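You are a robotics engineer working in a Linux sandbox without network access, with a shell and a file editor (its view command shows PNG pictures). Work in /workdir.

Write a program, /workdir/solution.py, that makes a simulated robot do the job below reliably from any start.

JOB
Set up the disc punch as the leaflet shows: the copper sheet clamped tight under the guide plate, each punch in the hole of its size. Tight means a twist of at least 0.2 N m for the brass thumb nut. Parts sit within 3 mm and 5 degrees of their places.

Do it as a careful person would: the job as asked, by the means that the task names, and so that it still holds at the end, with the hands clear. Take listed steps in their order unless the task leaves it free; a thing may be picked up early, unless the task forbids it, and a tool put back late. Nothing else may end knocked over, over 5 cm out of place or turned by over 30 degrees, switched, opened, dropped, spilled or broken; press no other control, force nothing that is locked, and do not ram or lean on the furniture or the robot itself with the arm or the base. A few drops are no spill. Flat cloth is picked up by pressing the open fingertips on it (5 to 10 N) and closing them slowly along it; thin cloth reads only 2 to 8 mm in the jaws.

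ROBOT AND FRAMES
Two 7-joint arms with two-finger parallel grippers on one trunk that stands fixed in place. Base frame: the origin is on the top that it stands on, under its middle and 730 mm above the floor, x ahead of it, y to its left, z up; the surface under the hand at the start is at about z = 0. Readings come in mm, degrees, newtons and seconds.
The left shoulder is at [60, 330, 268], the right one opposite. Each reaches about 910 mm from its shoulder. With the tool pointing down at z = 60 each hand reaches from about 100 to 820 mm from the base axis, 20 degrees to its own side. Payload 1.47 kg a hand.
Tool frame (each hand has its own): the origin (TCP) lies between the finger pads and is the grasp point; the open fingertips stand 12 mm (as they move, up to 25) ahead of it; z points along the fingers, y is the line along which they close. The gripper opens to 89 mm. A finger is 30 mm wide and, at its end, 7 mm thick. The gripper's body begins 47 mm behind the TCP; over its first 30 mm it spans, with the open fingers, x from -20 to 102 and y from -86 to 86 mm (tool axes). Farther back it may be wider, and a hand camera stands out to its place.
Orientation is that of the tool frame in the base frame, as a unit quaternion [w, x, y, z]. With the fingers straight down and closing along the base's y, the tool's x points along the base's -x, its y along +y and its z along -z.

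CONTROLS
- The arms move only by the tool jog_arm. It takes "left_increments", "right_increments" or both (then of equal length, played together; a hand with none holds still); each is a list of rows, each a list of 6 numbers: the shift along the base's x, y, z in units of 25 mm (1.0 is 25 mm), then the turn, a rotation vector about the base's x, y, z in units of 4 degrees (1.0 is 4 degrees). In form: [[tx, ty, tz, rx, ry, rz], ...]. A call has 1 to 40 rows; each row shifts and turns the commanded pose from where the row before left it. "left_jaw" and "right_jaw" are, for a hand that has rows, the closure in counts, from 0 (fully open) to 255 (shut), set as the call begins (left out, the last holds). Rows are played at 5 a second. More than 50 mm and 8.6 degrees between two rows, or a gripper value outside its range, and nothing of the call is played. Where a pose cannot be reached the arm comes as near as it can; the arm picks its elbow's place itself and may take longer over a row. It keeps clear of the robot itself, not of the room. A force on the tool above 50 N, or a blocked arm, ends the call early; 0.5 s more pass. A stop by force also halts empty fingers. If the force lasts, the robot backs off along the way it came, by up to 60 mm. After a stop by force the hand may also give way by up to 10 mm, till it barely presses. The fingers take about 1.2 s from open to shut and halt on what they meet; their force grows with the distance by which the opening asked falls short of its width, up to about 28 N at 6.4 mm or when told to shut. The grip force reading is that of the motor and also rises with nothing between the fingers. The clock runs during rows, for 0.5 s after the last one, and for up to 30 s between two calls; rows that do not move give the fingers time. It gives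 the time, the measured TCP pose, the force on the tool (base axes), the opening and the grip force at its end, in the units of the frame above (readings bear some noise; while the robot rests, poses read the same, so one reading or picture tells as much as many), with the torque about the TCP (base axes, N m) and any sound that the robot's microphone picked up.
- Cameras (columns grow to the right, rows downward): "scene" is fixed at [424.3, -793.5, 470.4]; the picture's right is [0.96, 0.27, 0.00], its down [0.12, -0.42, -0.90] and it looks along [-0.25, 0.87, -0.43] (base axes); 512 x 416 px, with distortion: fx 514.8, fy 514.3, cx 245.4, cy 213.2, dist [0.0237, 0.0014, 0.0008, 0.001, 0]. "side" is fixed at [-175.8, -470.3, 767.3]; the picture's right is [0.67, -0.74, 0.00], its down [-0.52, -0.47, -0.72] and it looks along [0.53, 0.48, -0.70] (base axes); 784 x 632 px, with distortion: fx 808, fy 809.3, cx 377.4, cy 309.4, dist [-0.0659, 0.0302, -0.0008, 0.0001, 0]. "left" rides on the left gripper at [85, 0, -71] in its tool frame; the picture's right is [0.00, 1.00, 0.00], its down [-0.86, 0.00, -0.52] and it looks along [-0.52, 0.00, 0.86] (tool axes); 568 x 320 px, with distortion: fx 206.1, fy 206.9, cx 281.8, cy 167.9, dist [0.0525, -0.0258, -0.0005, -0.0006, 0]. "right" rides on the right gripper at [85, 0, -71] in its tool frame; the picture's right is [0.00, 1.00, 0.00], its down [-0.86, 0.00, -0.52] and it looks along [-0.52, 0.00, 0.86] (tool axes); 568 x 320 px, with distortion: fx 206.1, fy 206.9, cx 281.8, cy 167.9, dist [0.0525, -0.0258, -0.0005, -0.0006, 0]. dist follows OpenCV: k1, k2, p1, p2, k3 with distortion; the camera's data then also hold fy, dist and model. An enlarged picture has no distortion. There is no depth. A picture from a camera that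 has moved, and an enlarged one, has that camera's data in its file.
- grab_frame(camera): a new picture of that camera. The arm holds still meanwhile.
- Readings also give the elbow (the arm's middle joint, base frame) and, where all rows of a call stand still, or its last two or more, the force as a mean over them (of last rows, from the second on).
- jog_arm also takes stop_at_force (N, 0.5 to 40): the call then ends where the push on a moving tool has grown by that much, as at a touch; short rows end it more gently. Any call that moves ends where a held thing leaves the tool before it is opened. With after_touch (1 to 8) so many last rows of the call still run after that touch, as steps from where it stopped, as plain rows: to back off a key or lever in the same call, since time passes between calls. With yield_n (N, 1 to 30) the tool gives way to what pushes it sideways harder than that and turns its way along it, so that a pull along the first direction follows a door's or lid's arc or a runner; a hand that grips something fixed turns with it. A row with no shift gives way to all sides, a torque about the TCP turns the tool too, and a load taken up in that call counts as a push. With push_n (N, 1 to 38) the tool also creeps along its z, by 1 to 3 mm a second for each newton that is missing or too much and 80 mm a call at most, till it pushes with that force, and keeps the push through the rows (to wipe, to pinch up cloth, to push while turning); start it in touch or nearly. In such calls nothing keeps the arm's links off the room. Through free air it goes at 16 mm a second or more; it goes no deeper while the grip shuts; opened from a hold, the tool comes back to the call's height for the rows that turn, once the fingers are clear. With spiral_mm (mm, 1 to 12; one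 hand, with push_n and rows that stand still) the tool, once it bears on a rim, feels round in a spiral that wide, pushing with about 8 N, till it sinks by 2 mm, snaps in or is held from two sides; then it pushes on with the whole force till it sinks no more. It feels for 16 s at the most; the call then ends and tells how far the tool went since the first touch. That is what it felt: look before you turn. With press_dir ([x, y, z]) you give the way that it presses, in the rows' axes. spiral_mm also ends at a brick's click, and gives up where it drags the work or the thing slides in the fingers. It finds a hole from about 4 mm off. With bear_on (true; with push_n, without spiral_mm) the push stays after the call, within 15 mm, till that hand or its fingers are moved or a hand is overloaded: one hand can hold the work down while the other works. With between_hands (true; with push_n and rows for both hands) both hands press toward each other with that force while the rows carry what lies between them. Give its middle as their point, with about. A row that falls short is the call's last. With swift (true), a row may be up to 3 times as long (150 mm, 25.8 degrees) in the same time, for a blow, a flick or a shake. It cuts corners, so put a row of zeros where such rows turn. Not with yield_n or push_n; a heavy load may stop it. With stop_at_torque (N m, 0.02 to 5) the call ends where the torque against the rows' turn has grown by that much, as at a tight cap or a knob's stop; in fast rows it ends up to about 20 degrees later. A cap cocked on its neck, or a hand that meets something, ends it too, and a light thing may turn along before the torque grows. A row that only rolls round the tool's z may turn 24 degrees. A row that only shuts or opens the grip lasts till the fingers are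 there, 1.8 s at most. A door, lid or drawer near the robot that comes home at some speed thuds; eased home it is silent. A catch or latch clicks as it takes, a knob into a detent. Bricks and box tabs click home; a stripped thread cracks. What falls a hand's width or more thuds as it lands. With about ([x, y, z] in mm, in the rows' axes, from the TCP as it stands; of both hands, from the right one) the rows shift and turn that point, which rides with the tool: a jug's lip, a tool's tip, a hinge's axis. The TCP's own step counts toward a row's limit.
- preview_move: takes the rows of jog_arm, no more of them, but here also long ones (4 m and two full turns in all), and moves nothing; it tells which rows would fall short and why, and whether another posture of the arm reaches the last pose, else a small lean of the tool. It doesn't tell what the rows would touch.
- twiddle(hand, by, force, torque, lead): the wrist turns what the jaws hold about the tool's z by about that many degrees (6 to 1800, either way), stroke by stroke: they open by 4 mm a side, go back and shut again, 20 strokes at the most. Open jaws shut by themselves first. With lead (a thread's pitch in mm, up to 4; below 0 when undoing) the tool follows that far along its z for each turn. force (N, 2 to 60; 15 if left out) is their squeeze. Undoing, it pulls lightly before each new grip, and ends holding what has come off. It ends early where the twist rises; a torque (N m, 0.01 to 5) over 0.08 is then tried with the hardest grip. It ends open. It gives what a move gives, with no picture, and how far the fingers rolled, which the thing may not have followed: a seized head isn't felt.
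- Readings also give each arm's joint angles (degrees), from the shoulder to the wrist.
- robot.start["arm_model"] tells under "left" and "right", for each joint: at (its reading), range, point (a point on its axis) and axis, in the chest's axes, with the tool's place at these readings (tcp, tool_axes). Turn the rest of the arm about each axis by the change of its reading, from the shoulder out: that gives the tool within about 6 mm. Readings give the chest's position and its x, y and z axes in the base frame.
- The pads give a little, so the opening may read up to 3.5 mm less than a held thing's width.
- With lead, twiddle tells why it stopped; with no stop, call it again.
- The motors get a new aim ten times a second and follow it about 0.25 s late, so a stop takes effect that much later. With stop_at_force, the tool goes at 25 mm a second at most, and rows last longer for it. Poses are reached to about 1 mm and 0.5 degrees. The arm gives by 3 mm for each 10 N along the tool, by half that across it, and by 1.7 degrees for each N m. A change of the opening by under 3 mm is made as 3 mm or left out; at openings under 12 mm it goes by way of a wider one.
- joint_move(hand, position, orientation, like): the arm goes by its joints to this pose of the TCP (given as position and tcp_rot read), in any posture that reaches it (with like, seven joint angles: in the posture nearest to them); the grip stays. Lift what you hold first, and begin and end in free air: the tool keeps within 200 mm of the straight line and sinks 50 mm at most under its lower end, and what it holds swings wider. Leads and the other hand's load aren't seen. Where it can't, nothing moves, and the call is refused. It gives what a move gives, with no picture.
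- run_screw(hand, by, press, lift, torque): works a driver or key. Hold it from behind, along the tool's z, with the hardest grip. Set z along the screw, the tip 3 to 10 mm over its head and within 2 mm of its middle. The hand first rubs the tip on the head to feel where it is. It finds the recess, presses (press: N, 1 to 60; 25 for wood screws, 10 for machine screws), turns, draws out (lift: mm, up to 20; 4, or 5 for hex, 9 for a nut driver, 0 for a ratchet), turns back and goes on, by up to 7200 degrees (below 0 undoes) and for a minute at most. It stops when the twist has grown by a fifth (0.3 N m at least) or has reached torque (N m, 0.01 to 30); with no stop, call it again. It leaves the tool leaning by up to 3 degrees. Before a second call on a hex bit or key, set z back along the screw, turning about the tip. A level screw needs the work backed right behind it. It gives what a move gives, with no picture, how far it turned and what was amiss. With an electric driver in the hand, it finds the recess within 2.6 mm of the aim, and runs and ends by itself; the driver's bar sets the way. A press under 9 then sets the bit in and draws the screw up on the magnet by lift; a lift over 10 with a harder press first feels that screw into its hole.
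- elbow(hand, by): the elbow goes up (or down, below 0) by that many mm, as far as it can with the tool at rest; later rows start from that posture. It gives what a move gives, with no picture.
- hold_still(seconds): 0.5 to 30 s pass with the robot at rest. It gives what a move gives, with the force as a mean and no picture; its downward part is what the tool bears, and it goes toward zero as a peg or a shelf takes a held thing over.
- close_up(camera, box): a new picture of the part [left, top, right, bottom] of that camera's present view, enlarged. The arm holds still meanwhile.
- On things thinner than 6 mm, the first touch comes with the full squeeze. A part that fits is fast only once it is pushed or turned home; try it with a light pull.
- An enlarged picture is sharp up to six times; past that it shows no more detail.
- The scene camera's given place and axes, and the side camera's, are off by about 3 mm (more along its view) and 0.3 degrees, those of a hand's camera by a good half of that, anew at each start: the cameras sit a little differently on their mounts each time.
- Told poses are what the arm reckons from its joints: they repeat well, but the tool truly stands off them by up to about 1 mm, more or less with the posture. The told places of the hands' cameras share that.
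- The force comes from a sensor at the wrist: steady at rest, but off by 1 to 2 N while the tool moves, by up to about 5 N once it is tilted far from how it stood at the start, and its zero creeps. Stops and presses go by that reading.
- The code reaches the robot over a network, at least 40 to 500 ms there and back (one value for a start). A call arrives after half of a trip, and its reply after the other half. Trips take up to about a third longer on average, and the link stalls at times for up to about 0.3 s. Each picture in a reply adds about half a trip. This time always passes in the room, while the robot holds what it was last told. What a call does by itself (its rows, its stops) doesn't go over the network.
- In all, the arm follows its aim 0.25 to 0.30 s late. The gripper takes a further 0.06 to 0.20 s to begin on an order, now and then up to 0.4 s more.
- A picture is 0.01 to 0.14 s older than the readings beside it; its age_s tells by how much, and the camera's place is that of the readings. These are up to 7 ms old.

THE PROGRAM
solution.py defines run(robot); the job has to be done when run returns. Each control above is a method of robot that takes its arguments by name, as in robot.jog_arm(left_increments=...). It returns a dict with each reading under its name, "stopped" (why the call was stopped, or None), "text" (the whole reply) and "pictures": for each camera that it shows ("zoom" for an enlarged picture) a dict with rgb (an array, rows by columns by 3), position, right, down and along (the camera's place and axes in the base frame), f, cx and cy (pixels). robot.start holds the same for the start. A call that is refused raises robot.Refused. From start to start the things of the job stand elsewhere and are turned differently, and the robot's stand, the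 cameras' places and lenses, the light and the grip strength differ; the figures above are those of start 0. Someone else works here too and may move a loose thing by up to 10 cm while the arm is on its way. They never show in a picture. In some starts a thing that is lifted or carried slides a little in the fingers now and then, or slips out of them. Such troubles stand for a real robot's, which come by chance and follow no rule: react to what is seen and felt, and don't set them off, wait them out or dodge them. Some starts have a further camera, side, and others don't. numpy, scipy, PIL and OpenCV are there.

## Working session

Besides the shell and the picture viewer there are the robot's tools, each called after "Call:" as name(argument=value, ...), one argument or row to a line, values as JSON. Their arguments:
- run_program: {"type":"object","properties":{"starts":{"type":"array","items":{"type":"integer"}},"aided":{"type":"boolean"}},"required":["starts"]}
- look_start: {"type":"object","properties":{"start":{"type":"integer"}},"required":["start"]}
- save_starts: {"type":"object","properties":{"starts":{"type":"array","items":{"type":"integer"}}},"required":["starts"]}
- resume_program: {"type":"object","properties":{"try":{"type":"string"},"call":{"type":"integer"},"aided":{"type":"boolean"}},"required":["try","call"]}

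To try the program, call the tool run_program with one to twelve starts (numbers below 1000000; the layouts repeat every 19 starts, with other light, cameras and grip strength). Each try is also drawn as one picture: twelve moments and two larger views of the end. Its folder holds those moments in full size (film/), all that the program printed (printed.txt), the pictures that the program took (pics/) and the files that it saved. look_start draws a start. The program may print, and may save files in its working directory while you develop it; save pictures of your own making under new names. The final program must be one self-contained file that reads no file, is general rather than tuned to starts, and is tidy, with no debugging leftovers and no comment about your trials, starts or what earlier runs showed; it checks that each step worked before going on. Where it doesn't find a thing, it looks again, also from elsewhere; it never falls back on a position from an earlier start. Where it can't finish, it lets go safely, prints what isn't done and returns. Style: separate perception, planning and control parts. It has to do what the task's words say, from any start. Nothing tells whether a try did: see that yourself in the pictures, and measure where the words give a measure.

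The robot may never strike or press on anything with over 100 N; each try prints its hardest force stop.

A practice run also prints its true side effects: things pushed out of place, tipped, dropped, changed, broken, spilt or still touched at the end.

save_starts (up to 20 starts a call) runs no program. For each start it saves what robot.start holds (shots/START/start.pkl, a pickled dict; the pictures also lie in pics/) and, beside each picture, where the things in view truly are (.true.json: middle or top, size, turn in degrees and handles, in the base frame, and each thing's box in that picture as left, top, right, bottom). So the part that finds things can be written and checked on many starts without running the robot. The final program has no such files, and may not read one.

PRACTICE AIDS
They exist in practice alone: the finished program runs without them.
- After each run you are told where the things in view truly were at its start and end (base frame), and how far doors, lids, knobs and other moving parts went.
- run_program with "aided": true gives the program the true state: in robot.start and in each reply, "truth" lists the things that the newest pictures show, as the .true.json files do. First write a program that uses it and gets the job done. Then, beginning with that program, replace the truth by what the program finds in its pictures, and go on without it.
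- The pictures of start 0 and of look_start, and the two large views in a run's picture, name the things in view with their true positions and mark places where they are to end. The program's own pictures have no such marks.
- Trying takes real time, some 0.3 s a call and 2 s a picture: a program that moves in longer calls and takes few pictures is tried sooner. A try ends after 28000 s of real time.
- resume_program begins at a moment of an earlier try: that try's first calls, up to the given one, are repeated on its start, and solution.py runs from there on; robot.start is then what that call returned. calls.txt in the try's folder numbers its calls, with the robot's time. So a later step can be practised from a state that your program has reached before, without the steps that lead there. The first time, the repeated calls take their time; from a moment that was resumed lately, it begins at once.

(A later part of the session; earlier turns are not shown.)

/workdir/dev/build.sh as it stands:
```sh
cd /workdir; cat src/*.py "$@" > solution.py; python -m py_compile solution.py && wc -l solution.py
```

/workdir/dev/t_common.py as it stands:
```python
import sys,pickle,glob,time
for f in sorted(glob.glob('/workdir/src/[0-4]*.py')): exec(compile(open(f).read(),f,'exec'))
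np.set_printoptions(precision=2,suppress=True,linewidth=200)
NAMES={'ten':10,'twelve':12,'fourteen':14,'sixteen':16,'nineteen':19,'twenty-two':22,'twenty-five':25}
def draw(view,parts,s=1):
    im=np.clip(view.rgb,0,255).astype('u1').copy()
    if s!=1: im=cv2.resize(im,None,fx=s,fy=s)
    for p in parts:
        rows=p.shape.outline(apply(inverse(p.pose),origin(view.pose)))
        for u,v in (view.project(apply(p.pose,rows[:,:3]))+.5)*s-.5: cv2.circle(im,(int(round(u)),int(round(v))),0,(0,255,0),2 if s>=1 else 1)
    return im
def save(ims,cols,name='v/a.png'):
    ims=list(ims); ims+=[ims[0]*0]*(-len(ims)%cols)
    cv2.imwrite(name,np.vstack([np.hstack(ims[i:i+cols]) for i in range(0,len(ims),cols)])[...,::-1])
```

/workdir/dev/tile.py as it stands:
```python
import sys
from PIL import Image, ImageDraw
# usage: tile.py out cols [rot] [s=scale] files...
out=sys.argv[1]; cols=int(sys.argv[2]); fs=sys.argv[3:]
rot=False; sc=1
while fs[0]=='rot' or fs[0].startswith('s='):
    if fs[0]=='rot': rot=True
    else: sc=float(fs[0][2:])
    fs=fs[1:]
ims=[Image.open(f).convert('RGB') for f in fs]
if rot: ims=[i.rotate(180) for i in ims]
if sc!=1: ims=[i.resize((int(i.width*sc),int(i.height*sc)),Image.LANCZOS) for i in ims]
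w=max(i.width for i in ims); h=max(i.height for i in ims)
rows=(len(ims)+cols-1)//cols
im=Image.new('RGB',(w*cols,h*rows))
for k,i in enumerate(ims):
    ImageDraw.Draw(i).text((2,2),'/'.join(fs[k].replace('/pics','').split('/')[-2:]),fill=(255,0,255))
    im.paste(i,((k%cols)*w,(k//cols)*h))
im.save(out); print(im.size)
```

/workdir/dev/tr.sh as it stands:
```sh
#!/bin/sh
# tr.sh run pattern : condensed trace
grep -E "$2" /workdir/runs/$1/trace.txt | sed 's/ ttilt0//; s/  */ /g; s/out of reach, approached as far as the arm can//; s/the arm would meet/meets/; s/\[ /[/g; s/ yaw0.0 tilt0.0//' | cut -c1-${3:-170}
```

Call:
run_program(
  starts=[0,2,4,10,13,18],
  aided=true,
)

```text
start 0: the program ran to its end; ended at 854 s after 481 calls; force stops 0; side effects: none; picture: runs/025_start0/film.png
truly, at the start (base frame, mm): copper sheet middle [225.0, 176.0, 17.0], turned -111.0 degrees; guide plate middle [318.0, 140.0, 21.0], turned -111.0 degrees; ten millimetre punch middle [283.0, -295.0, 35.0], turned -102.0 degrees; twelve millimetre punch middle [267.0, -365.0, 35.0], turned -102.0 degrees; fourteen millimetre punch middle [275.0, -330.0, 35.0], turned -102.0 degrees; sixteen millimetre punch middle [199.0, -30.0, 30.0], turned -5.0 degrees; nineteen millimetre punch middle [227.0, -77.0, 30.0], turned -67.0 degrees; twenty-two millimetre punch middle [349.0, 20.0, 30.0], turned -137.0 degrees; twenty-five millimetre punch middle [402.0, -153.0, 30.0], turned 17.0 degrees; brass thumb nut middle [244.0, 17.0, 9.0], turned 138.0 degrees; brass thumb nut middle [402.0, 156.0, 9.0], turned -3.0 degrees; punch leaflet middle [532.0, -98.0, 133.0], turned -90.0 degrees; punch stand middle [302.0, -318.0, 10.0], turned -102.0 degrees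; plate rest middle [271.0, 158.0, 8.0], turned -111.0 degrees; blue barrel bead middle [325.0, 303.0, 9.0], turned -90.0 degrees; green round bead middle [263.0, 302.0, 8.0], turned -90.0 degrees
truly, at the end (base frame, mm): copper sheet middle [318.0, -98.0, 27.0], turned -90.0 degrees; guide plate middle [298.0, 78.0, 22.0], turned -112.0 degrees; ten millimetre punch middle [283.0, -295.0, 35.0], turned -102.0 degrees; twelve millimetre punch middle [267.0, -365.0, 35.0], turned -102.0 degrees; fourteen millimetre punch middle [275.0, -330.0, 35.0], turned -102.0 degrees; sixteen millimetre punch middle [199.0, -30.0, 30.0], turned -5.0 degrees; nineteen millimetre punch middle [227.0, -77.0, 30.0], turned -67.0 degrees; twenty-two millimetre punch middle [349.0, 20.0, 30.0], turned -137.0 degrees; twenty-five millimetre punch middle [402.0, -153.0, 30.0], turned 17.0 degrees; brass thumb nut middle [239.0, 17.0, 9.0], turned 150.0 degrees; brass thumb nut middle [402.0, 156.0, 9.0], turned -3.0 degrees; blue t-shirt middle [288.0, -598.0, 27.0], its own corners (two of the hem, then the upper outer ends) [[337.0, -543.0, 39.0], [338.0, -694.0, 6.0], [192.0, -613.0, 5.0], [320.0, -524.0, 31.0]], the middle of its top edge [333.0, -532.0, 6.0], 25% lying open; pendant bar middle [343.0, 638.0, 53.0], turned -90.0 degrees; pendant bar middle [343.0, 686.0, 53.0], turned -90.0 degrees; shirt tray middle [190.0, -606.0, 20.0], turned -90.0 degrees; gold end ball middle [190.0, 492.0, 7.0], turned -90.0 degrees
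[476] GIVEUP the guide plate can't be found
[476] Stopped, since the guide plate can't be found. Not done: put on the guide plate, put on the thumb nut, put on the thumb nut, put o
[481] cpu 86s

start 2: the program ran to its end; ended at 4046 s after 2099 calls; force stops 0; side effects: none; picture: runs/025_start2/film.png
truly, at the start (base frame, mm): copper sheet middle [275.0, 139.0, 17.0], turned -101.0 degrees; guide plate middle [373.0, 120.0, 21.0], turned -101.0 degrees; ten millimetre punch middle [230.0, -246.0, 35.0], turned -88.0 degrees; twelve millimetre punch middle [232.0, -318.0, 35.0], turned -88.0 degrees; fourteen millimetre punch middle [231.0, -282.0, 35.0], turned -88.0 degrees; sixteen millimetre punch middle [391.0, -69.0, 30.0], turned -53.0 degrees; nineteen millimetre punch middle [104.0, -183.0, 30.0], turned 70.0 degrees; twenty-two millimetre punch middle [202.0, -60.0, 30.0], turned -33.0 degrees; twenty-five millimetre punch middle [387.0, -118.0, 30.0], turned 84.0 degrees; brass thumb nut middle [395.0, -261.0, 9.0], turned -96.0 degrees; brass thumb nut middle [71.0, 73.0, 9.0], turned 17.0 degrees; punch leaflet middle [532.0, -48.0, 133.0], turned -90.0 degrees; plate rest middle [324.0, 130.0, 8.0], turned -101.0 degrees; blue t-shirt middle [288.0, -548.0, 27.0], its own corners (two of the hem, then the upper outer ends) [[337.0, -493.0, 39.0], [338.0, -644.0, 6.0], [192.0, -563.0, 5.0], [320.0, -474.0, 31.0]], the middle of its top edge [333.0, -482.0, 6.0], 25% lying open; punch stand middle [254.0, -263.0, 10.0], turned -88.0 degrees; shirt tray middle [190.0, -556.0, 20.0], turned -90.0 degrees
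truly, at the end (base frame, mm): copper sheet middle [318.0, -48.0, 27.0], turned -90.0 degrees; guide plate middle [318.0, -48.0, 33.0], turned -90.0 degrees; ten millimetre punch middle [302.0, -8.0, 57.0], turned -24.0 degrees; twelve millimetre punch middle [302.0, -34.0, 57.0], turned -152.0 degrees; fourteen millimetre punch middle [302.0, -60.0, 57.0], turned 23.0 degrees; sixteen millimetre punch middle [302.0, -89.0, 57.0], turned -28.0 degrees; nineteen millimetre punch middle [258.0, -47.0, 30.0], turned -145.0 degrees; twenty-two millimetre punch middle [330.0, -45.0, 57.0], turned -49.0 degrees; twenty-five millimetre punch middle [330.0, -84.0, 57.0], turned 36.0 degrees; brass thumb nut middle [318.0, -114.0, 54.0], turned -18.0 degrees; brass thumb nut middle [318.0, 18.0, 54.0], turned 14.0 degrees; blue t-shirt middle [288.0, -548.0, 27.0], its own corners (two of the hem, then the upper outer ends) [[337.0, -493.0, 39.0], [338.0, -644.0, 6.0], [192.0, -563.0, 5.0], [320.0, -474.0, 31.0]], the middle of its top edge [333.0, -482.0, 6.0], 25% lying open; shirt tray middle [190.0, -556.0, 20.0], turned -90.0 degrees; gold end ball middle [194.0, 484.0, 7.0], turned -90.0 degrees; purple t-shirt middle [97.0, -565.0, 24.0], its own corners (two of the hem, then the upper outer ends) [[52.0, -543.0, 5.0], [84.0, -547.0, 6.0], [35.0, -534.0, 7.0], [127.0, -619.0, 5.0]], the middle of its top edge [104.0, -496.0, 6.0], 28% lying open; cream round bead middle [267.0, 414.0, 9.0], turned -90.0 degrees
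[788] Setback: the 19 mm punch is no longer where it was.
[1002] Setback: the 19 mm punch is no longer where it was.
[1366] GIVEUP the 19 mm punch can't be found
[1566] Setback: the 14 mm punch left the fingers.
[1797] Setback: the 14 mm punch left the fingers.
[2095] The disc punch is set up.
[2099] cpu 332s

start 4: the program ran to its end; ended at 3456 s after 1761 calls; force stops 0; side effects: none; picture: runs/025_start4/film.png
truly, at the start (base frame, mm): copper sheet middle [184.0, 202.0, 17.0], turned -122.0 degrees; guide plate middle [269.0, 150.0, 21.0], turned -122.0 degrees; ten millimetre punch middle [297.0, -272.0, 35.0], turned -80.0 degrees; twelve millimetre punch middle [310.0, -342.0, 35.0], turned -80.0 degrees; fourteen millimetre punch middle [304.0, -307.0, 35.0], turned -80.0 degrees; sixteen millimetre punch middle [173.0, 54.0, 30.0], turned -75.0 degrees; nineteen millimetre punch middle [400.0, -65.0, 30.0], turned -77.0 degrees; twenty-two millimetre punch middle [104.0, -28.0, 30.0], turned -32.0 degrees; twenty-five millimetre punch middle [197.0, -126.0, 30.0], turned 25.0 degrees; brass thumb nut middle [134.0, -108.0, 9.0], turned -103.0 degrees; brass thumb nut middle [377.0, 81.0, 9.0], turned -116.0 degrees; punch leaflet middle [531.0, -32.0, 133.0], turned -91.0 degrees; punch stand middle [324.0, -285.0, 10.0], turned -80.0 degrees; plate rest middle [227.0, 176.0, 8.0], turned -122.0 degrees; blue barrel bead middle [325.0, 353.0, 9.0], turned -90.0 degrees; green round bead middle [263.0, 352.0, 8.0], turned -90.0 degrees
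truly, at the end (base frame, mm): copper sheet middle [319.0, -50.0, 27.0], turned 90.0 degrees; guide plate middle [310.0, 27.0, 32.0], turned -123.0 degrees; ten millimetre punch middle [297.0, -272.0, 35.0], turned -80.0 degrees; twelve millimetre punch middle [310.0, -342.0, 35.0], turned -80.0 degrees; fourteen millimetre punch middle [304.0, -307.0, 35.0], turned -80.0 degrees; sixteen millimetre punch middle [173.0, 54.0, 30.0], turned -75.0 degrees; nineteen millimetre punch middle [400.0, -65.0, 30.0], turned -77.0 degrees; twenty-two millimetre punch middle [104.0, -28.0, 30.0], turned -32.0 degrees; twenty-five millimetre punch middle [197.0, -126.0, 30.0], turned 25.0 degrees; brass thumb nut middle [134.0, -108.0, 9.0], turned -103.0 degrees; brass thumb nut middle [377.0, 81.0, 9.0], turned -116.0 degrees; blue t-shirt middle [288.0, -548.0, 27.0], its own corners (two of the hem, then the upper outer ends) [[337.0, -493.0, 39.0], [338.0, -644.0, 6.0], [192.0, -563.0, 5.0], [320.0, -474.0, 31.0]], the middle of its top edge [333.0, -482.0, 6.0], 25% lying open; shirt tray middle [190.0, -556.0, 20.0], turned -90.0 degrees; gold end ball middle [190.0, 542.0, 7.0], turned -90.0 degrees; pendant bar middle [343.0, 688.0, 53.0], turned -90.0 degrees; gold end ball middle [194.0, 484.0, 7.0], turned -90.0 degrees
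[201] Setback: the guide plate may have shifted the sheet.
[280] Setback: the guide plate may have shifted the sheet.
[359] Setback: the guide plate may have shifted the sheet.
[430] Setback: the guide plate left the fingers.
[507] Setback: the guide plate may have shifted the sheet.
[579] Setback: the guide plate left the fingers.
[658] Setback: the guide plate may have shifted the sheet.
[737] Setback: the guide plate may have shifted the sheet.
[816] Setback: the guide plate may have shifted the sheet.
[898] Setback: the guide plate may have shifted the sheet.
[977] Setback: the guide plate may have shifted the sheet.
[1053] Setback: the guide plate may have shifted the sheet.
[1132] Setback: the guide plate may have shifted the sheet.
[1208] Setback: the guide plate may have shifted the sheet.
[1284] Setback: the guide plate may have shifted the sheet.
[1363] Setback: the guide plate may have shifted the sheet.
[1442] Setback: the guide plate may have shifted the sheet.
[1521] Setback: the guide plate may have shifted the sheet.
[1600] Setback: the guide plate may have shifted the sheet.
[1677] Setback: the guide plate may have shifted the sheet.
[1756] Setback: the guide plate may have shifted the sheet.
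[1756] Stopped, since there were too many setbacks. Not done: put on the guide plate, put on the thumb nut, put on the thumb nut, put on 
[1761] cpu 154s

start 10: the program ran to its end; ended at 3345 s after 1669 calls; force stops 0; side effects: die nut on the floor; picture: runs/025_start10/film.png
truly, at the start (base frame, mm): copper sheet middle [215.0, 132.0, 17.0], turned -64.0 degrees; guide plate middle [305.0, 175.0, 21.0], turned -64.0 degrees; ten millimetre punch middle [239.0, -220.0, 35.0], turned -97.0 degrees; twelve millimetre punch middle [230.0, -292.0, 35.0], turned -97.0 degrees; fourteen millimetre punch middle [234.0, -256.0, 35.0], turned -97.0 degrees; sixteen millimetre punch middle [229.0, -16.0, 30.0], turned 153.0 degrees; nineteen millimetre punch middle [470.0, -29.0, 30.0], turned -157.0 degrees; twenty-two millimetre punch middle [343.0, -134.0, 30.0], turned -78.0 degrees; twenty-five millimetre punch middle [402.0, -328.0, 30.0], turned -135.0 degrees; brass thumb nut middle [423.0, 94.0, 9.0], turned -30.0 degrees; brass thumb nut middle [279.0, -6.0, 9.0], turned -86.0 degrees; punch leaflet middle [602.0, -73.0, 133.0], turned -92.0 degrees; plate rest middle [260.0, 154.0, 8.0], turned -64.0 degrees; punch stand middle [260.0, -241.0, 10.0], turned -97.0 degrees; blue t-shirt middle [388.0, -548.0, 27.0], its own corners (two of the hem, then the upper outer ends) [[437.0, -493.0, 39.0], [438.0, -644.0, 6.0], [292.0, -563.0, 5.0], [420.0, -474.0, 31.0]], the middle of its top edge [433.0, -482.0, 6.0], 25% lying open; green round bead middle [363.0, 352.0, 8.0], turned -90.0 degrees
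truly, at the end (base frame, mm): copper sheet middle [418.0, -48.0, 27.0], turned -90.0 degrees; guide plate middle [418.0, -49.0, 33.0], turned -90.0 degrees; ten millimetre punch middle [403.0, -8.0, 57.0], turned -159.0 degrees; twelve millimetre punch middle [402.0, -34.0, 57.0], turned 175.0 degrees; fourteen millimetre punch middle [402.0, -60.0, 57.0], turned 149.0 degrees; sixteen millimetre punch middle [402.0, -89.0, 57.0], turned -66.0 degrees; nineteen millimetre punch middle [430.0, -11.0, 57.0], turned -59.0 degrees; twenty-two millimetre punch middle [430.0, -45.0, 57.0], turned -8.0 degrees; twenty-five millimetre punch middle [430.0, -84.0, 57.0], turned -3.0 degrees; brass thumb nut middle [418.0, 18.0, 54.0], turned 3.0 degrees; brass thumb nut middle [-1242.0, 221.0, -717.0], turned 39.0 degrees; purple t-shirt middle [197.0, -565.0, 24.0], its own corners (two of the hem, then the upper outer ends) [[152.0, -543.0, 5.0], [184.0, -547.0, 6.0], [135.0, -534.0, 7.0], [227.0, -619.0, 5.0]], the middle of its top edge [204.0, -496.0, 6.0], 28% lying open; shirt tray middle [290.0, -556.0, 20.0], turned -90.0 degrees; gold end ball middle [290.0, 542.0, 7.0], turned -90.0 degrees; blue t-shirt middle [388.0, -548.0, 27.0], its own corners (two of the hem, then the upper outer ends) [[437.0, -493.0, 39.0], [438.0, -644.0, 6.0], [292.0, -563.0, 5.0], [420.0, -474.0, 31.0]], the middle of its top edge [433.0, -482.0, 6.0], 25% lying open; gold end ball middle [294.0, 484.0, 7.0], turned -90.0 degrees
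[282] Setback: the guide plate doesn't show in its place.
[355] Setback: the guide plate may have shifted the sheet.
[847] GIVEUP the thumb nut can't be found
[1468] Setback: the 14 mm punch is no longer where it was.
[1665] The disc punch is set up.
[1669] cpu 204s

start 13: the program ran to its end; ended at 765 s after 426 calls; force stops 0; side effects: none; picture: runs/025_start13/film.png
truly, at the start (base frame, mm): copper sheet middle [132.0, 65.0, 17.0], turned -79.0 degrees; guide plate middle [230.0, 84.0, 21.0], turned -79.0 degrees; ten millimetre punch middle [265.0, -342.0, 35.0], turned -66.0 degrees; twelve millimetre punch middle [295.0, -407.0, 35.0], turned -66.0 degrees; fourteen millimetre punch middle [280.0, -374.0, 35.0], turned -66.0 degrees; sixteen millimetre punch middle [120.0, -261.0, 30.0], turned -62.0 degrees; nineteen millimetre punch middle [172.0, -446.0, 30.0], turned -130.0 degrees; twenty-two millimetre punch middle [165.0, -205.0, 30.0], turned 80.0 degrees; twenty-five millimetre punch middle [337.0, -67.0, 30.0], turned -170.0 degrees; brass thumb nut middle [39.0, -98.0, 9.0], turned -167.0 degrees; brass thumb nut middle [163.0, -127.0, 9.0], turned 96.0 degrees; punch leaflet middle [482.0, -148.0, 133.0], turned -90.0 degrees; purple t-shirt middle [47.0, -665.0, 24.0], its own corners (two of the hem, then the upper outer ends) [[2.0, -643.0, 5.0], [34.0, -647.0, 6.0], [-15.0, -634.0, 7.0], [77.0, -719.0, 5.0]], the middle of its top edge [54.0, -596.0, 6.0], 28% lying open; shirt tray middle [140.0, -656.0, 20.0], turned -90.0 degrees; blue t-shirt middle [238.0, -648.0, 27.0], its own corners (two of the hem, then the upper outer ends) [[287.0, -593.0, 39.0], [288.0, -744.0, 6.0], [142.0, -663.0, 5.0],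 [270.0, -574.0, 31.0]], the middle of its top edge [283.0, -582.0, 6.0], 25% lying open; plate rest middle [181.0, 75.0, 8.0], turned -79.0 degrees
truly, at the end (base frame, mm): copper sheet middle [289.0, -146.0, 27.0], turned -87.0 degrees; guide plate middle [208.0, -118.0, 10.0], turned -88.0 degrees; ten millimetre punch middle [265.0, -342.0, 35.0], turned -66.0 degrees; twelve millimetre punch middle [295.0, -407.0, 35.0], turned -66.0 degrees; fourteen millimetre punch middle [280.0, -374.0, 35.0], turned -66.0 degrees; sixteen millimetre punch middle [120.0, -261.0, 30.0], turned -62.0 degrees; nineteen millimetre punch middle [172.0, -446.0, 30.0], turned -130.0 degrees; twenty-two millimetre punch middle [165.0, -205.0, 30.0], turned 80.0 degrees; twenty-five millimetre punch middle [337.0, -67.0, 30.0], turned -170.0 degrees; brass thumb nut middle [39.0, -98.0, 9.0], turned -167.0 degrees; brass thumb nut middle [163.0, -127.0, 9.0], turned 96.0 degrees; blue t-shirt middle [238.0, -648.0, 27.0], its own corners (two of the hem, then the upper outer ends) [[287.0, -593.0, 39.0], [288.0, -744.0, 6.0], [142.0, -663.0, 5.0], [270.0, -574.0, 31.0]], the middle of its top edge [283.0, -582.0, 6.0], 25% lying open; findings block middle [293.0, 612.0, 12.0], turned -90.0 degrees; pendant leaflet middle [490.0, 454.0, 133.0], turned -88.0 degrees; shirt tray middle [140.0, -656.0, 20.0], turned -90.0 degrees; purple t-shirt middle [47.0, -665.0, 24.0], its own corners (two of the hem, then the upper outer ends) [[2.0, -643.0, 5.0], [34.0, -647.0, 6.0], [-15.0, -634.0, 7.0], [77.0, -719.0, 5.0]], the middle of its top edge [54.0, -596.0, 6.0], 28% lying open
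[118] Setback: the guide plate left the fingers.
[274] Setback: the guide plate may have shifted the sheet.
[374] Setback: the guide plate left the fingers.
[421] GIVEUP neither hand can get at the guide plate
[421] Stopped, since neither hand can get at the guide plate. Not done: put on the guide plate, put on the thumb nut, put on the thumb n
[426] cpu 33s

start 18: the program ran to its end; ended at 506 s after 242 calls; force stops 0; side effects: none; picture: runs/025_start18/film.png
truly, at the start (base frame, mm): copper sheet middle [335.0, 125.0, 17.0], turned -94.0 degrees; guide plate middle [434.0, 117.0, 21.0], turned -94.0 degrees; ten millimetre punch middle [313.0, -216.0, 35.0], turned -102.0 degrees; twelve millimetre punch middle [299.0, -286.0, 35.0], turned -102.0 degrees; fourteen millimetre punch middle [306.0, -251.0, 35.0], turned -102.0 degrees; sixteen millimetre punch middle [205.0, -341.0, 30.0], turned -39.0 degrees; nineteen millimetre punch middle [498.0, -364.0, 30.0], turned -112.0 degrees; twenty-two millimetre punch middle [556.0, -335.0, 30.0], turned -67.0 degrees; twenty-five millimetre punch middle [369.0, -75.0, 30.0], turned 113.0 degrees; brass thumb nut middle [273.0, -45.0, 9.0], turned 20.0 degrees; brass thumb nut middle [134.0, 22.0, 9.0], turned -59.0 degrees; punch leaflet middle [609.0, 1.0, 133.0], turned -97.0 degrees; plate rest middle [385.0, 121.0, 8.0], turned -94.0 degrees; punch stand middle [333.0, -238.0, 10.0], turned -102.0 degrees; blue t-shirt middle [388.0, -548.0, 27.0], its own corners (two of the hem, then the upper outer ends) [[437.0, -493.0, 39.0], [438.0, -644.0, 6.0], [292.0, -563.0, 5.0], [420.0, -474.0, 31.0]], the middle of its top edge [433.0, -482.0, 6.0], 25% lying open; green round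 bead middle [363.0, 352.0, 8.0], turned -90.0 degrees
truly, at the end (base frame, mm): copper sheet middle [416.0, -50.0, 27.0], turned -89.0 degrees; guide plate middle [473.0, 47.0, 10.0], turned -85.0 degrees; ten millimetre punch middle [313.0, -216.0, 35.0], turned -102.0 degrees; twelve millimetre punch middle [299.0, -286.0, 35.0], turned -102.0 degrees; fourteen millimetre punch middle [306.0, -251.0, 35.0], turned -102.0 degrees; sixteen millimetre punch middle [205.0, -341.0, 30.0], turned -39.0 degrees; nineteen millimetre punch middle [498.0, -364.0, 30.0], turned -112.0 degrees; twenty-two millimetre punch middle [556.0, -335.0, 30.0], turned -67.0 degrees; twenty-five millimetre punch middle [369.0, -75.0, 30.0], turned 113.0 degrees; brass thumb nut middle [273.0, -45.0, 9.0], turned 20.0 degrees; brass thumb nut middle [134.0, 22.0, 9.0], turned -59.0 degrees; purple t-shirt middle [197.0, -565.0, 24.0], its own corners (two of the hem, then the upper outer ends) [[152.0, -543.0, 5.0], [184.0, -547.0, 6.0], [135.0, -534.0, 7.0], [227.0, -619.0, 5.0]], the middle of its top edge [204.0, -496.0, 6.0], 28% lying open; shirt tray middle [290.0, -556.0, 20.0], turned -90.0 degrees; gold end ball middle [290.0, 542.0, 7.0], turned -90.0 degrees; blue t-shirt middle [388.0, -548.0, 27.0], its own corners (two of the hem, then the upper outer ends) [[437.0, -493.0, 39.0], [438.0, -644.0, 6.0], [292.0, -563.0, 5.0], [420.0, -474.0, 31.0]], the middle of its top edge [433.0, -482.0, 6.0], 25% lying open; gold end ball middle [294.0, 484.0, 7.0], turned -90.0 degrees
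[237] GIVEUP neither hand can get at the guide plate
[237] Stopped, since neither hand can get at the guide plate. Not done: put on the guide plate, put on the thumb nut, put on the thumb n
[242] cpu 27s
```

```bash
cd /workdir; for s in 0 13 18; do echo == $s; dev/tr.sh 025_start$s 'SABOT|identify|grip |grip_seen|set_down|Setback|GIVEUP|take_hold|lower|check_work|JOG' 140 | sed 's/copper sheet/SH/; s/guide plate/PL/' | head -26; done
```

```text
== 0
[77|153] identify #1 [225.1 175.4 17. ] -> SH [225.2 175. 17.1] yaw69.4 tilt0.0 q0.93 err[0.2 -1. -0.4]
[87|170] grip True left SH [225. 176.6 31.1] h69 p-0 w57.9 f7.9
[91|176] grip_seen #3 [0.5 0. 14.1] d[0.7 0.2 -0.2] turn-0.0 q0.89 err[-0.3 -0.1 0.5] ttilt1
[97|189] lower_into_seat True [318.5 -97. 40.8] h90 p0 off[0.1 -0. -0.1]
[110|207] identify #6 [318.3 138.8 27. ] -> PL [318.5 140.4 26.1] yaw-110.6 tilt0.0 q0.87 err[0.5 0.4 -0.4]
[120|225] grip True left PL [318.4 139.9 39.1] h70 p0 w56.1 f27.8
[123|229] SABOTAGE PL route 7/17 [335.5 53.9 116.3] h77 p-0
Setback: sabotage.
[174|321] identify #8 [300.7 76. 38. ] -> None 
[183|335] identify #9 [299.2 79.2 29. ] -> None 
[192|350] identify #10 [297.7 82.4 20. ] -> None 
[201|364] identify #11 [297. 84.8 11. ] -> None 
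[210|378] identify #12 [300.7 76. 47. ] -> None 
[219|391] check_work #15 co:0.85/0.4 done 1
[270|489] identify #16 [300.1 81.6 20. ] -> None 
[279|503] identify #17 [299.2 79.2 29. ] -> None 
[288|517] identify #18 [299.4 78.1 38. ] -> None 
[297|531] identify #19 [300.9 83.9 11. ] -> None 
[306|545] identify #20 [298.4 75.9 47. ] -> None 
[355|635] identify #22 [297.7 82.4 20. ] -> None 
[364|649] identify #23 [299.2 79.2 29. ] -> None 
[373|663] identify #24 [300.7 76. 38. ] -> None 
[382|677] identify #25 [297. 84.8 11. ] -> None 
[391|691] identify #26 [303.1 75.2 47. ] -> None 
[440|781] identify #28 [300.7 76. 38. ] -> None 
[449|795] identify #29 [299.2 79.2 29. ] -> None 
== 13
[77|149] identify #1 [132.9 66.4 17. ] -> SH [131.6 66.5 17.1] yaw100.8 tilt0.0 q0.89 err[-0.4 1.5 -0.4]
[87|165] grip True left SH [132.4 66. 31.3] h101 p-0 w58.1 f4.6
[91|172] grip_seen #3 [0. 0. 13.8] d[0.3 -0. -0.1] turn-0.0 q0.91 err[-0.1 0.6 0.3]
[94|180] lower_into_seat True [268.3 -147.7 40.9] h90 p-0 off[0.3 -0.5 0.2]
[107|198] identify #6 [231.3 83.7 27. ] -> PL [229.8 85.1 26.2] yaw-79.1 tilt0.0 q0.75 err[-0.2 1.1 -0.3]
[117|216] grip True left PL [229.5 85.3 39.1] h101 p0 w56.2 f28.1
Setback: the PL left the fingers.
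[165|292] check_work #10 co:0.94/0.9 done 1
[179|319] identify #11 [229.8 84.8 27. ] -> PL [229.3 84.5 26.4] yaw-75.2 tilt0.0 q0.76 err[-0.7 0.5 -0.1]
[186|333] grip True left PL [229.5 84.3 39. ] h105 p0 w56.2 f28.0
[189|338] SABOTAGE PL route 9/16 [262.2 -47.9 100.9] h96 p-0
Setback: sabotage.
[238|418] identify #13 [249.3 -55.3 20. ] -> PL [254.6 -53.6 32.8] yaw-77.9 tilt15.6 q0.80 err[-0.5 -1.1 0.5] ttilt16
[248|432] identify #15 [254.6 -53.6 32.8] -> PL [254.5 -53.6 32.6] yaw-77.9 tilt15.6 q0.80 err[-0.5 -1.1 0.3] ttilt16
[263|469] grip True left PL [254.6 -49.7 44.4] h102 p15 w56.2 f27.4
[267|476] grip_seen #17 [0.1 0. 12.1] d[-1.7 -0.1 4.8] turn-0.1 q0.64 err[-0.8 0.2 -0.9] ttilt1
[270|479] grip_seen #18 [-1.6 0. 16.9] d[-0.2 -0. 0.1] turn0.0 q0.62 err[-0.3 0.1 -0.7] ttilt1
[274|486] set_down PL [410.2 190.1 22.6] yaw-15.2 tilt0.1 q0.00
Setback: the PL may have shifted the sheet.
[321|558] check_work #21 co:0.93/0.9 done 1
[334|582] identify #22 [406.5 184.7 27. ] -> PL [410.7 190. 11. ] yaw-15.3 tilt0.0 q0.75 err[-0.3 1. -0.5]
[343|596] take_hold FAILED left [410.7 190. 23.5] h165 p0 at [411.1 189.9 38. ] h164 p0
[354|627] take_hold FAILED right [410.7 190. 23.5] h-15 p-0 at [411.3 189.2 35.8] h-16 p-0
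[361|642] take_hold FAILED right [410.7 190. 23.5] h165 p0 at [411.3 188.6 34.8] h165 p-0
[371|663] grip True right PL [409.9 189.2 26.6] h-15 p-15 w56.2 f27.5
Setback: the PL left the fingers.
== 18
[77|171] identify #1 [333.8 126.4 17. ] -> SH [334.5 125.9 17.2] yaw85.8 tilt0.0 q0.92 err[-0.5 0.9 -0.3]
[87|193] grip True left SH [333.5 124.1 34.2] h86 p-0 w58.0 f7.1
[90|197] SABOTAGE SH route 1/14 [333.3 123.9 102.7] h86 p-0
Setback: sabotage.
[142|300] identify #4 [333.8 126.4 17. ] -> SH [332.7 125.5 16.9] yaw84.4 tilt0.0 q0.92 err[-0.3 1.5 -0.6]
[152|322] grip True left SH [332.5 124.4 33.1] h84 p-0 w58.0 f7.3
[156|328] grip_seen #6 [0.3 0. 16.4] d[0.8 0.2 -0.6] turn-0.0 q0.82 err[-0.8 -0.6 1.1]
[160|339] lower_into_seat True [418.4 -46.6 43.8] h90 p-0 off[0.5 -0. 1. ]
[173|360] identify #9 [433.5 117.6 27. ] -> PL [434. 119. 25.4] yaw-94.2 tilt0.0 q0.80 err[0. 2. -1.1]
[182|378] grip True left PL [433.6 117.6 38.5] h86 p-0 w56.1 f25.9
[185|383] SABOTAGE PL route 6/13 [434.3 46.3 101.8] h87 p0
Setback: sabotage.
[237|486] identify #12 [471.3 47. 27. ] -> PL [473.9 49.1 16.3] yaw-85.3 tilt10.7 q0.69 err[-0.1 2.1 0.9] ttilt10
GIVEUP neither hand can get at the PL
```

```bash
cd /workdir && python dev/ev.py 025_start0 0.6 3 8; cp v/a.png v/1.png; python dev/ev.py 025_start13 0.6 3 22; cp v/a.png v/2.png; python dev/ev.py 025_start18 0.6 3 12; cp v/a.png v/3.png; dev/tr.sh 025_start4 'SABOT|identify|grip |grip_seen|set_down|Setback|GIVEUP|take_hold|lower|check_work|JOG' 140 | sed 's/copper sheet/SH/; s/guide plate/PL/' | sed -n 7,17p;  python dev/ev.py 025_start4 0.6 3 $(grep identify runs/025_start4/trace.txt | sed -n 3p | sed 's/.*#\([0-9]*\).*/\1/'); cp v/a.png v/4.png; python dev/ev.py 025_start13 0.6 3 $(grep identify runs/025_start13/trace.txt | tail -1 | sed 's/.*#\([0-9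]*\).*/\1/'); cp v/a.png v/5.png; python dev/tile.py v/b.png 1 v/1.png v/2.png v/3.png v/4.png v/5.png;  dev/tr.sh 025_start13 '.' 140 | tail -9
```

```text
8 identify [39, 40, 41] guide plate None
22 identify [80, 81, 82] guide plate 0.75
12 identify [54, 55, 56] guide plate 0.69
[120|265] SABOTAGE PL route 9/15 [312. 22.9 103.5] h-102 p0
Setback: sabotage.
[168|354] identify #8 [308.8 25.2 38. ] -> PL [307.9 25.1 36.1] yaw-110.2 tilt3.7 q0.84 err[1. -0.2 -1.4] ttilt3
[178|369] identify #10 [307.9 25.1 36.1] -> PL [307.9 25.1 35.9] yaw-110.2 tilt3.7 q0.85 err[0.9 -0.3 -1.6] ttilt3
[193|408] grip True right PL [306.5 26. 48.9] h-110 p-3 w56.2 f26.6
[197|412] grip_seen #12 [0. 0. 12.3] d[-0.4 -0.2 -0.2] turn0.0 q0.58 err[-0.8 0.1 -0.1] ttilt4
[201|422] set_down PL [306.9 23.8 37.4] yaw-110.2 tilt3.6 q0.00
Setback: the PL may have shifted the sheet.
[247|508] identify #13 [308.8 25.2 38. ] -> PL [308.4 24.5 36.3] yaw-110.1 tilt3.8 q0.84 err[0.4 0.1 -1.2] ttilt3
[257|523] identify #15 [308.4 24.5 36.3] -> PL [308.5 24.4 36.3] yaw-110.1 tilt3.8 q0.84 err[0.5 0. -1.1] ttilt3
[272|562] grip True right PL [307. 25.6 48.3] h-110 p-4 w56.2 f26.5
8 identify [39, 40, 41] guide plate 0.84
28 identify [98, 99, 100] guide plate 0.75
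(1023, 955)
[365|651] follow_up #26 d[1.1 -1.3 -0.6] q0.66 err[0.8 -0.2 -1.1]
[371|663] grip True right guide plate [409.9 189.2 26.6] h-15 p-15 w56.2 f27.5
Setback: the guide plate left the fingers.
[411|729] count_parts #27 guide:0.81 thumb:0.78 thumb:0.77 19 mm:0.82 16 mm:0.79 14 mm:0.77 22 mm:0.75 10 mm:0.75 12 mm:0.72 25 mm:0.59 miss
[412|734] INSTALL guide plate
[421|744] identify #28 [210. -115. 27.] -> guide plate [207.6 -116.4 15.8] yaw-88.2 tilt9.7 q0.75 err[0.6 1.6 0.4] ttilt9
GIVEUP neither hand can get at the guide plate
Stopped, since neither hand can get at the guide plate. Not done: put on the guide plate, put on the thumb nut, put on the thumb nut, put on
cpu 33s
```

View /workdir/v/b.png

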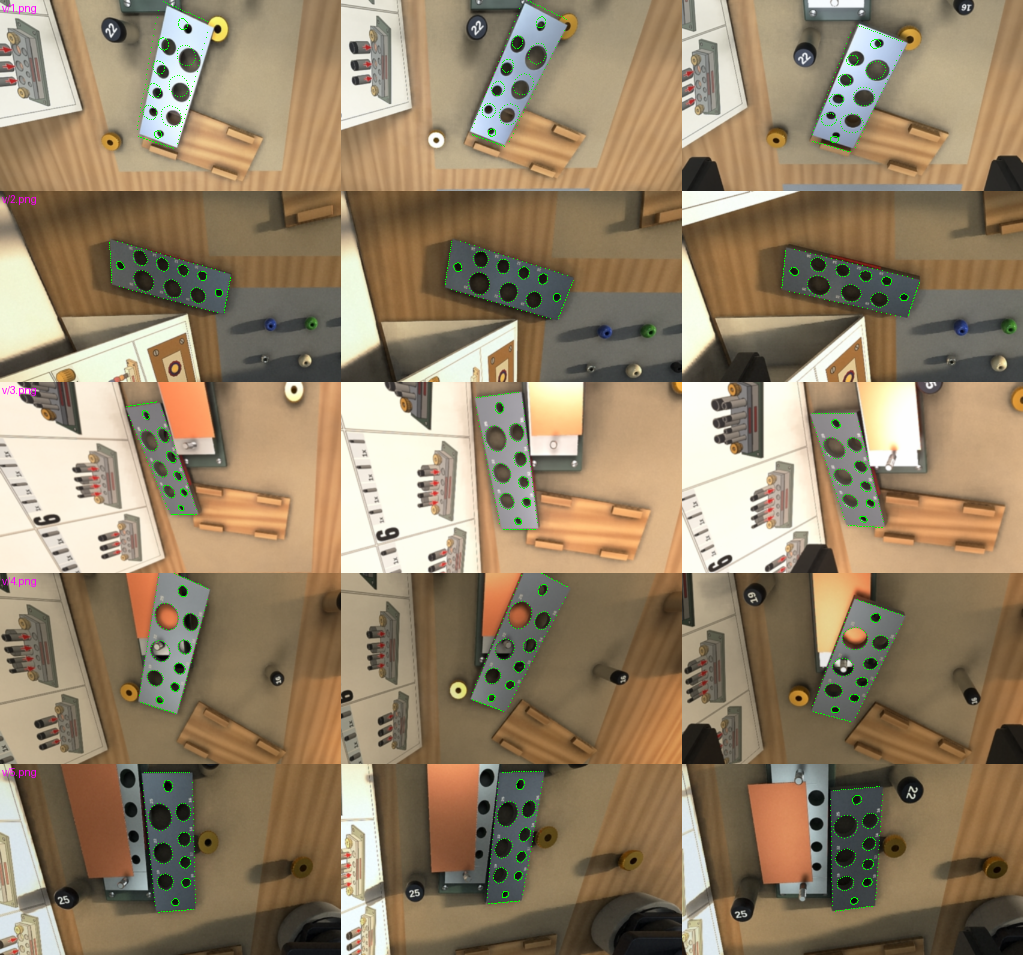

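```bash
cd /workdir
for s in 2 10; do echo == $s; dev/tr.sh 025_start$s 'SABOT|identify|grip |set_down|Setback: t|GIVEUP|take_hold|lower.*False|NONE' 125 | sed 's/copper sheet/SH/; s/guide plate/PL/; s/ mm punch//; s/thumb //; s/|[0-9]*\]/]/' | awk '/None/{n++; next} {if(n)print "  ("n" None)"; n=0; print}' | sed -n '5,48p'; done
```

```text
== 2
[147] grip True right SH [274.5 139.4 33.3] h-100 p-0 w58.0 f5.7
[172] identify #9 [374.7 119.7 27. ] -> PL [373.5 120.5 26.3] yaw-101.5 tilt0.0 q0.91 err[0.5 0.5 -0.2]
[180] grip True left PL [373.7 120.2 38.4] h79 p-0 w56.0 f27.5
[202] identify #15 [71.3 74. 17.2] -> nut [71. 74.1 17. ] yaw-0.0 tilt0.0 q0.74 err[0. 1.1 -0.5]
[209] grip True left nut [73.9 73.8 31.5] h-162 p-15 w26.0 f27.6
[212] SABOTAGE nut route 8/18 [165.4 26.7 108.9] h171 p-15
[270] identify #20 [166.3 24.5 16.9] -> nut [165.6 24.4 17. ] q0.80 err[-0.4 0.4 -0.5]
[282] grip True left nut [165.6 23.7 28.3] h109 p-0 w26.0 f27.9
[308] identify #25 [395.8 -259.3 15. ] -> nut [396.1 -259.8 17. ] q0.81 err[1.1 1.2 -0.5]
[318] grip True right nut [396.2 -260.5 27.4] h147 p-0 w26.0 f28.0
[341] identify #30 [387.2 -117.5 58.7] -> 25 [387.1 -117.2 60. ] q0.62 err[0.1 0.8 0. ]
[351] grip True right 25 [386.9 -118. 56.3] h-147 p-0 w24.8 f28.1
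[354] SABOTAGE 25 route 1/9 [386.8 -118.2 124.7] h-147 p-0
[401] identify #32 [385. -50. 25.] -> 25 [385.5 -44.2 13.3] yaw8.7 tilt89.3 q0.74 err[1.1 1.1 -0.1] ttilt90
[420] identify #38 [385.5 -44.2 13.3] -> 25 [385.3 -44.4 13.4] yaw9.0 tilt89.2 q0.76 err[1. 0.9 -0.1] ttilt90
[434] grip True right 25 [385.3 -56.5 38.2] h-81 p-35 w24.8 f27.6
[457] identify #43 [202.1 -59.1 59. ] -> 22 [201.4 -59.3 60. ] q0.71 err[-0.6 0.7 0. ]
[469] grip True left 22 [202.4 -59.3 57.6] h107 p-0 w22.0 f28.0
[496] identify #48 [104.3 -182.8 59.2] -> 19 [105.2 -182.9 60. ] q0.77 err[1.2 0.1 0. ]
[506] grip True right 19 [105.4 -180.9 59.3] h-107 p-15 w18.8 f27.9
[509] SABOTAGE 19 route 10/19 [205. -69.2 137.7] h-90 p-15
[556] identify #50 [447.5 -57.5 50. ] -> 16 [453.7 -57.9 51.3] yaw-0.2 tilt39.7 q0.85 err[0.8 0.8 0.2] ttilt40
  (2 None)
[583] identify #53 [327.5 -15. 100. ] -> 19 [330. -46. 94.] yaw-0.6 tilt13.6 q0.50 err[73.4 7.9 34.8] ttilt180
  (1 None)
[649] identify #62 [447.5 -57.5 50. ] -> 16 [448.4 -57.9 60. ] yaw1.1 tilt15.3 q0.49 err[21.7 1. 3. ] ttilt40
  (4 None)
[730] identify #68 [447.5 -57.5 45. ] -> 19 [446.7 -59.3 56.1] yaw-4.7 tilt31.5 q0.47 err[203. -6. 0.5] ttilt18
  (5 None)
[784] identify #75 [446.7 -59.3 56.1] -> 19 [446.2 -59.3 56.1] yaw-4.7 tilt31.7 q0.46 err[202.5 -5.8 0.5] ttilt
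[788] follow_up #76 NONE experr[202.5 -5.8 0.5] ttilt180
Setback: the 19 is no longer where it was.
[835] identify #77 [447.5 -57.5 50. ] -> 16 [448.8 -57.8 60.1] yaw0.9 tilt14.6 q0.51 err[21.7 1. 3. ] ttilt40
  (4 None)
[928] identify #89 [450. -57.5 45. ] -> 16 [453.5 -58. 51.3] yaw0.0 tilt39.7 q0.85 err[0.6 0.7 0.2] ttilt40
  (3 None)
[964] identify #93 [315. -7.5 105. ] -> 19 [329.5 -45.2 91.8] yaw-0.7 tilt8.9 q0.44 err[76. 2.7 32.1] ttilt180
[973] identify #95 [329.5 -45.2 91.8] -> 19 [330.5 -46. 91.2] yaw-0.0 tilt0.0 q0.44 err[72.5 1. 31.2] ttilt180
[981] grip False left 19 [331.6 -47.2 88.6] h106 p-0 w26.0 f0.1
[981] take_hold FAILED left [330.5 -46. 88.4] h106 p-0 at [331.6 -47.2 88.6] h106 p-0
[993] grip False left 19 [331.4 -45.8 87.1] h92 p0 w27.2 f0.1
[993] take_hold FAILED left [330.5 -46. 88.4] h91 p0 at [331.4 -45.8 87.1] h92 p0
[1002] follow_up #98 NONE experr[72.5 1. 31.2] ttilt180
Setback: the 19 is no longer where it was.
== 10
[157] grip True right SH [282.5 58. 24.4] h-78 p9 w58.8 f6.2
[183] identify #10 [305.6 174.8 27. ] -> PL [304.5 176. 26.2] yaw-63.8 tilt0.0 q0.80 err[-0.5 -0. -0.3]
[190] grip True left PL [304.7 175.7 39.1] h116 p-0 w56.1 f26.0
[193] SABOTAGE PL route 5/17 [339. 130.6 102. ] h110 p-0
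[255] identify #15 [368.1 138. 27. ] -> PL [369.8 143.2 15.6] yaw-106.1 tilt8.6 q0.88 err[0. 0.4 1.2] ttilt7
[265] grip True left PL [373.5 141.8 32.4] h74 p0 w56.1 f26.0
Setback: the PL doesn't show in its place.
[329] identify #22 [420. -47.5 38. ] -> PL [417.3 -48.7 42.8] yaw-90.1 tilt4.7 q0.82 err[-0.5 -0.3 -0.7] ttilt5
[339] identify #24 [417.3 -48.7 42.8] -> PL [417.3 -48.6 43. ] yaw-90.1 tilt4.8 q0.81 err[-0.5 -0.2 -0.4] ttilt5
[347] grip True right PL [417.7 -49.9 54.4] h-90 p4 w56.1 f26.1
[355] set_down PL [170.2 -90.2 11.5] yaw-90.0 tilt0.3 q0.00
Setback: the PL may have shifted the sheet.
[411] identify #30 [175. -90. 27.] -> PL [169.9 -89.4 11. ] yaw-89.9 tilt0.0 q0.79 err[-0.1 -0.4 -0.5]
[421] grip True left PL [170.3 -89.7 22.8] h90 p-0 w56.1 f25.6
[444] identify #35 [423.3 94.5 15.8] -> nut [422.9 94.5 17. ] q0.82 err[-0.1 0.5 -0.5]
[454] grip True left nut [422.7 94.2 28. ] h102 p-0 w25.2 f26.2
[477] identify #40 [278.4 -5.6 17.6] -> nut [278.4 -5.2 17. ] q0.81 err[-0.6 0.8 -0.5]
[489] grip True right nut [278.3 -5.9 28.8] h-154 p0 w25.6 f26.0
[492] SABOTAGE nut route 7/13 [360.6 -58.1 106.9] h-152 p0
  (20 None)
GIVEUP the nut can't be found
[858] identify #69 [400.8 -327.6 59.2] -> 25 [401.2 -327.8 60. ] q0.64 err[-0.8 0.2 -0. ]
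[868] grip True right 25 [401.2 -327.5 56.4] h-180 p0 w24.8 f25.5
[871] SABOTAGE 25 route 9/17 [436.4 -205.6 134.9] h-139 p-0
  (5 None)
[975] identify #76 [410. -232.5 30. ] -> 25 [409.6 -240.5 12.8] yaw-23.7 tilt89.7 q0.76 err[-0.3 -0. -0.3] ttil
[994] identify #81 [409.6 -240.5 12.8] -> 25 [409.9 -240.3 12.5] yaw-24.2 tilt90.8 q0.79 err[-0.1 0.2 -0.1] tti
[1004] grip True right 25 [415. -229. 32.3] h66 p-35 w24.8 f25.8
[1027] identify #86 [342.2 -133.7 60.5] -> 22 [342.5 -133.9 60. ] q0.62 err[-0.5 0.1 -0. ]
[1037] grip True right 22 [343. -134.4 57.6] h-145 p-0 w22.1 f25.9
[1060] identify #91 [469.3 -28.6 59.6] -> 19 [469.7 -28.9 60. ] q0.68 err[-0.3 0.1 -0. ]
[1067] grip True right 19 [469.9 -29.1 64.4] h-173 p0 w18.9 f25.3
[1090] identify #96 [228.7 -16.3 60.5] -> 16 [228.6 -16.4 60. ] q0.69 err[-0.4 -0.4 0. ]
[1100] grip True right 16 [229.6 -16.5 56.2] h-118 p0 w16.0 f26.1
[1103] SABOTAGE 16 route 10/14 [369.4 -66.9 134.7] h-156 p0
  (5 None)
[1203] identify #103 [310. -67.5 15. ] -> 16 [302.5 -66.9 8.6] yaw-8.7 tilt89.4 q0.75 err[-0.6 0.5 0.3] ttilt90
[1222] identify #111 [302.5 -66.9 8.6] -> 16 [302.4 -66.9 8.9] yaw-6.2 tilt89.1 q0.76 err[-0.6 0.6 0.5] ttilt90
[1233] grip True right 16 [314.6 -68.2 29.9] h-3 p-35 w16.0 f26.1
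  (3 None)
[1340] identify #121 [412.5 17.5 72. ] -> nut [417.4 16.9 64.5] q0.72 err[-0.6 -1.1 2. ]
  (6 None)
[1403] identify #128 [422.5 -45. 105. ] -> 14 [423.3 -50.2 97.9] q0.45 err[189.3 205.8 32.9]
  (1 None)
```

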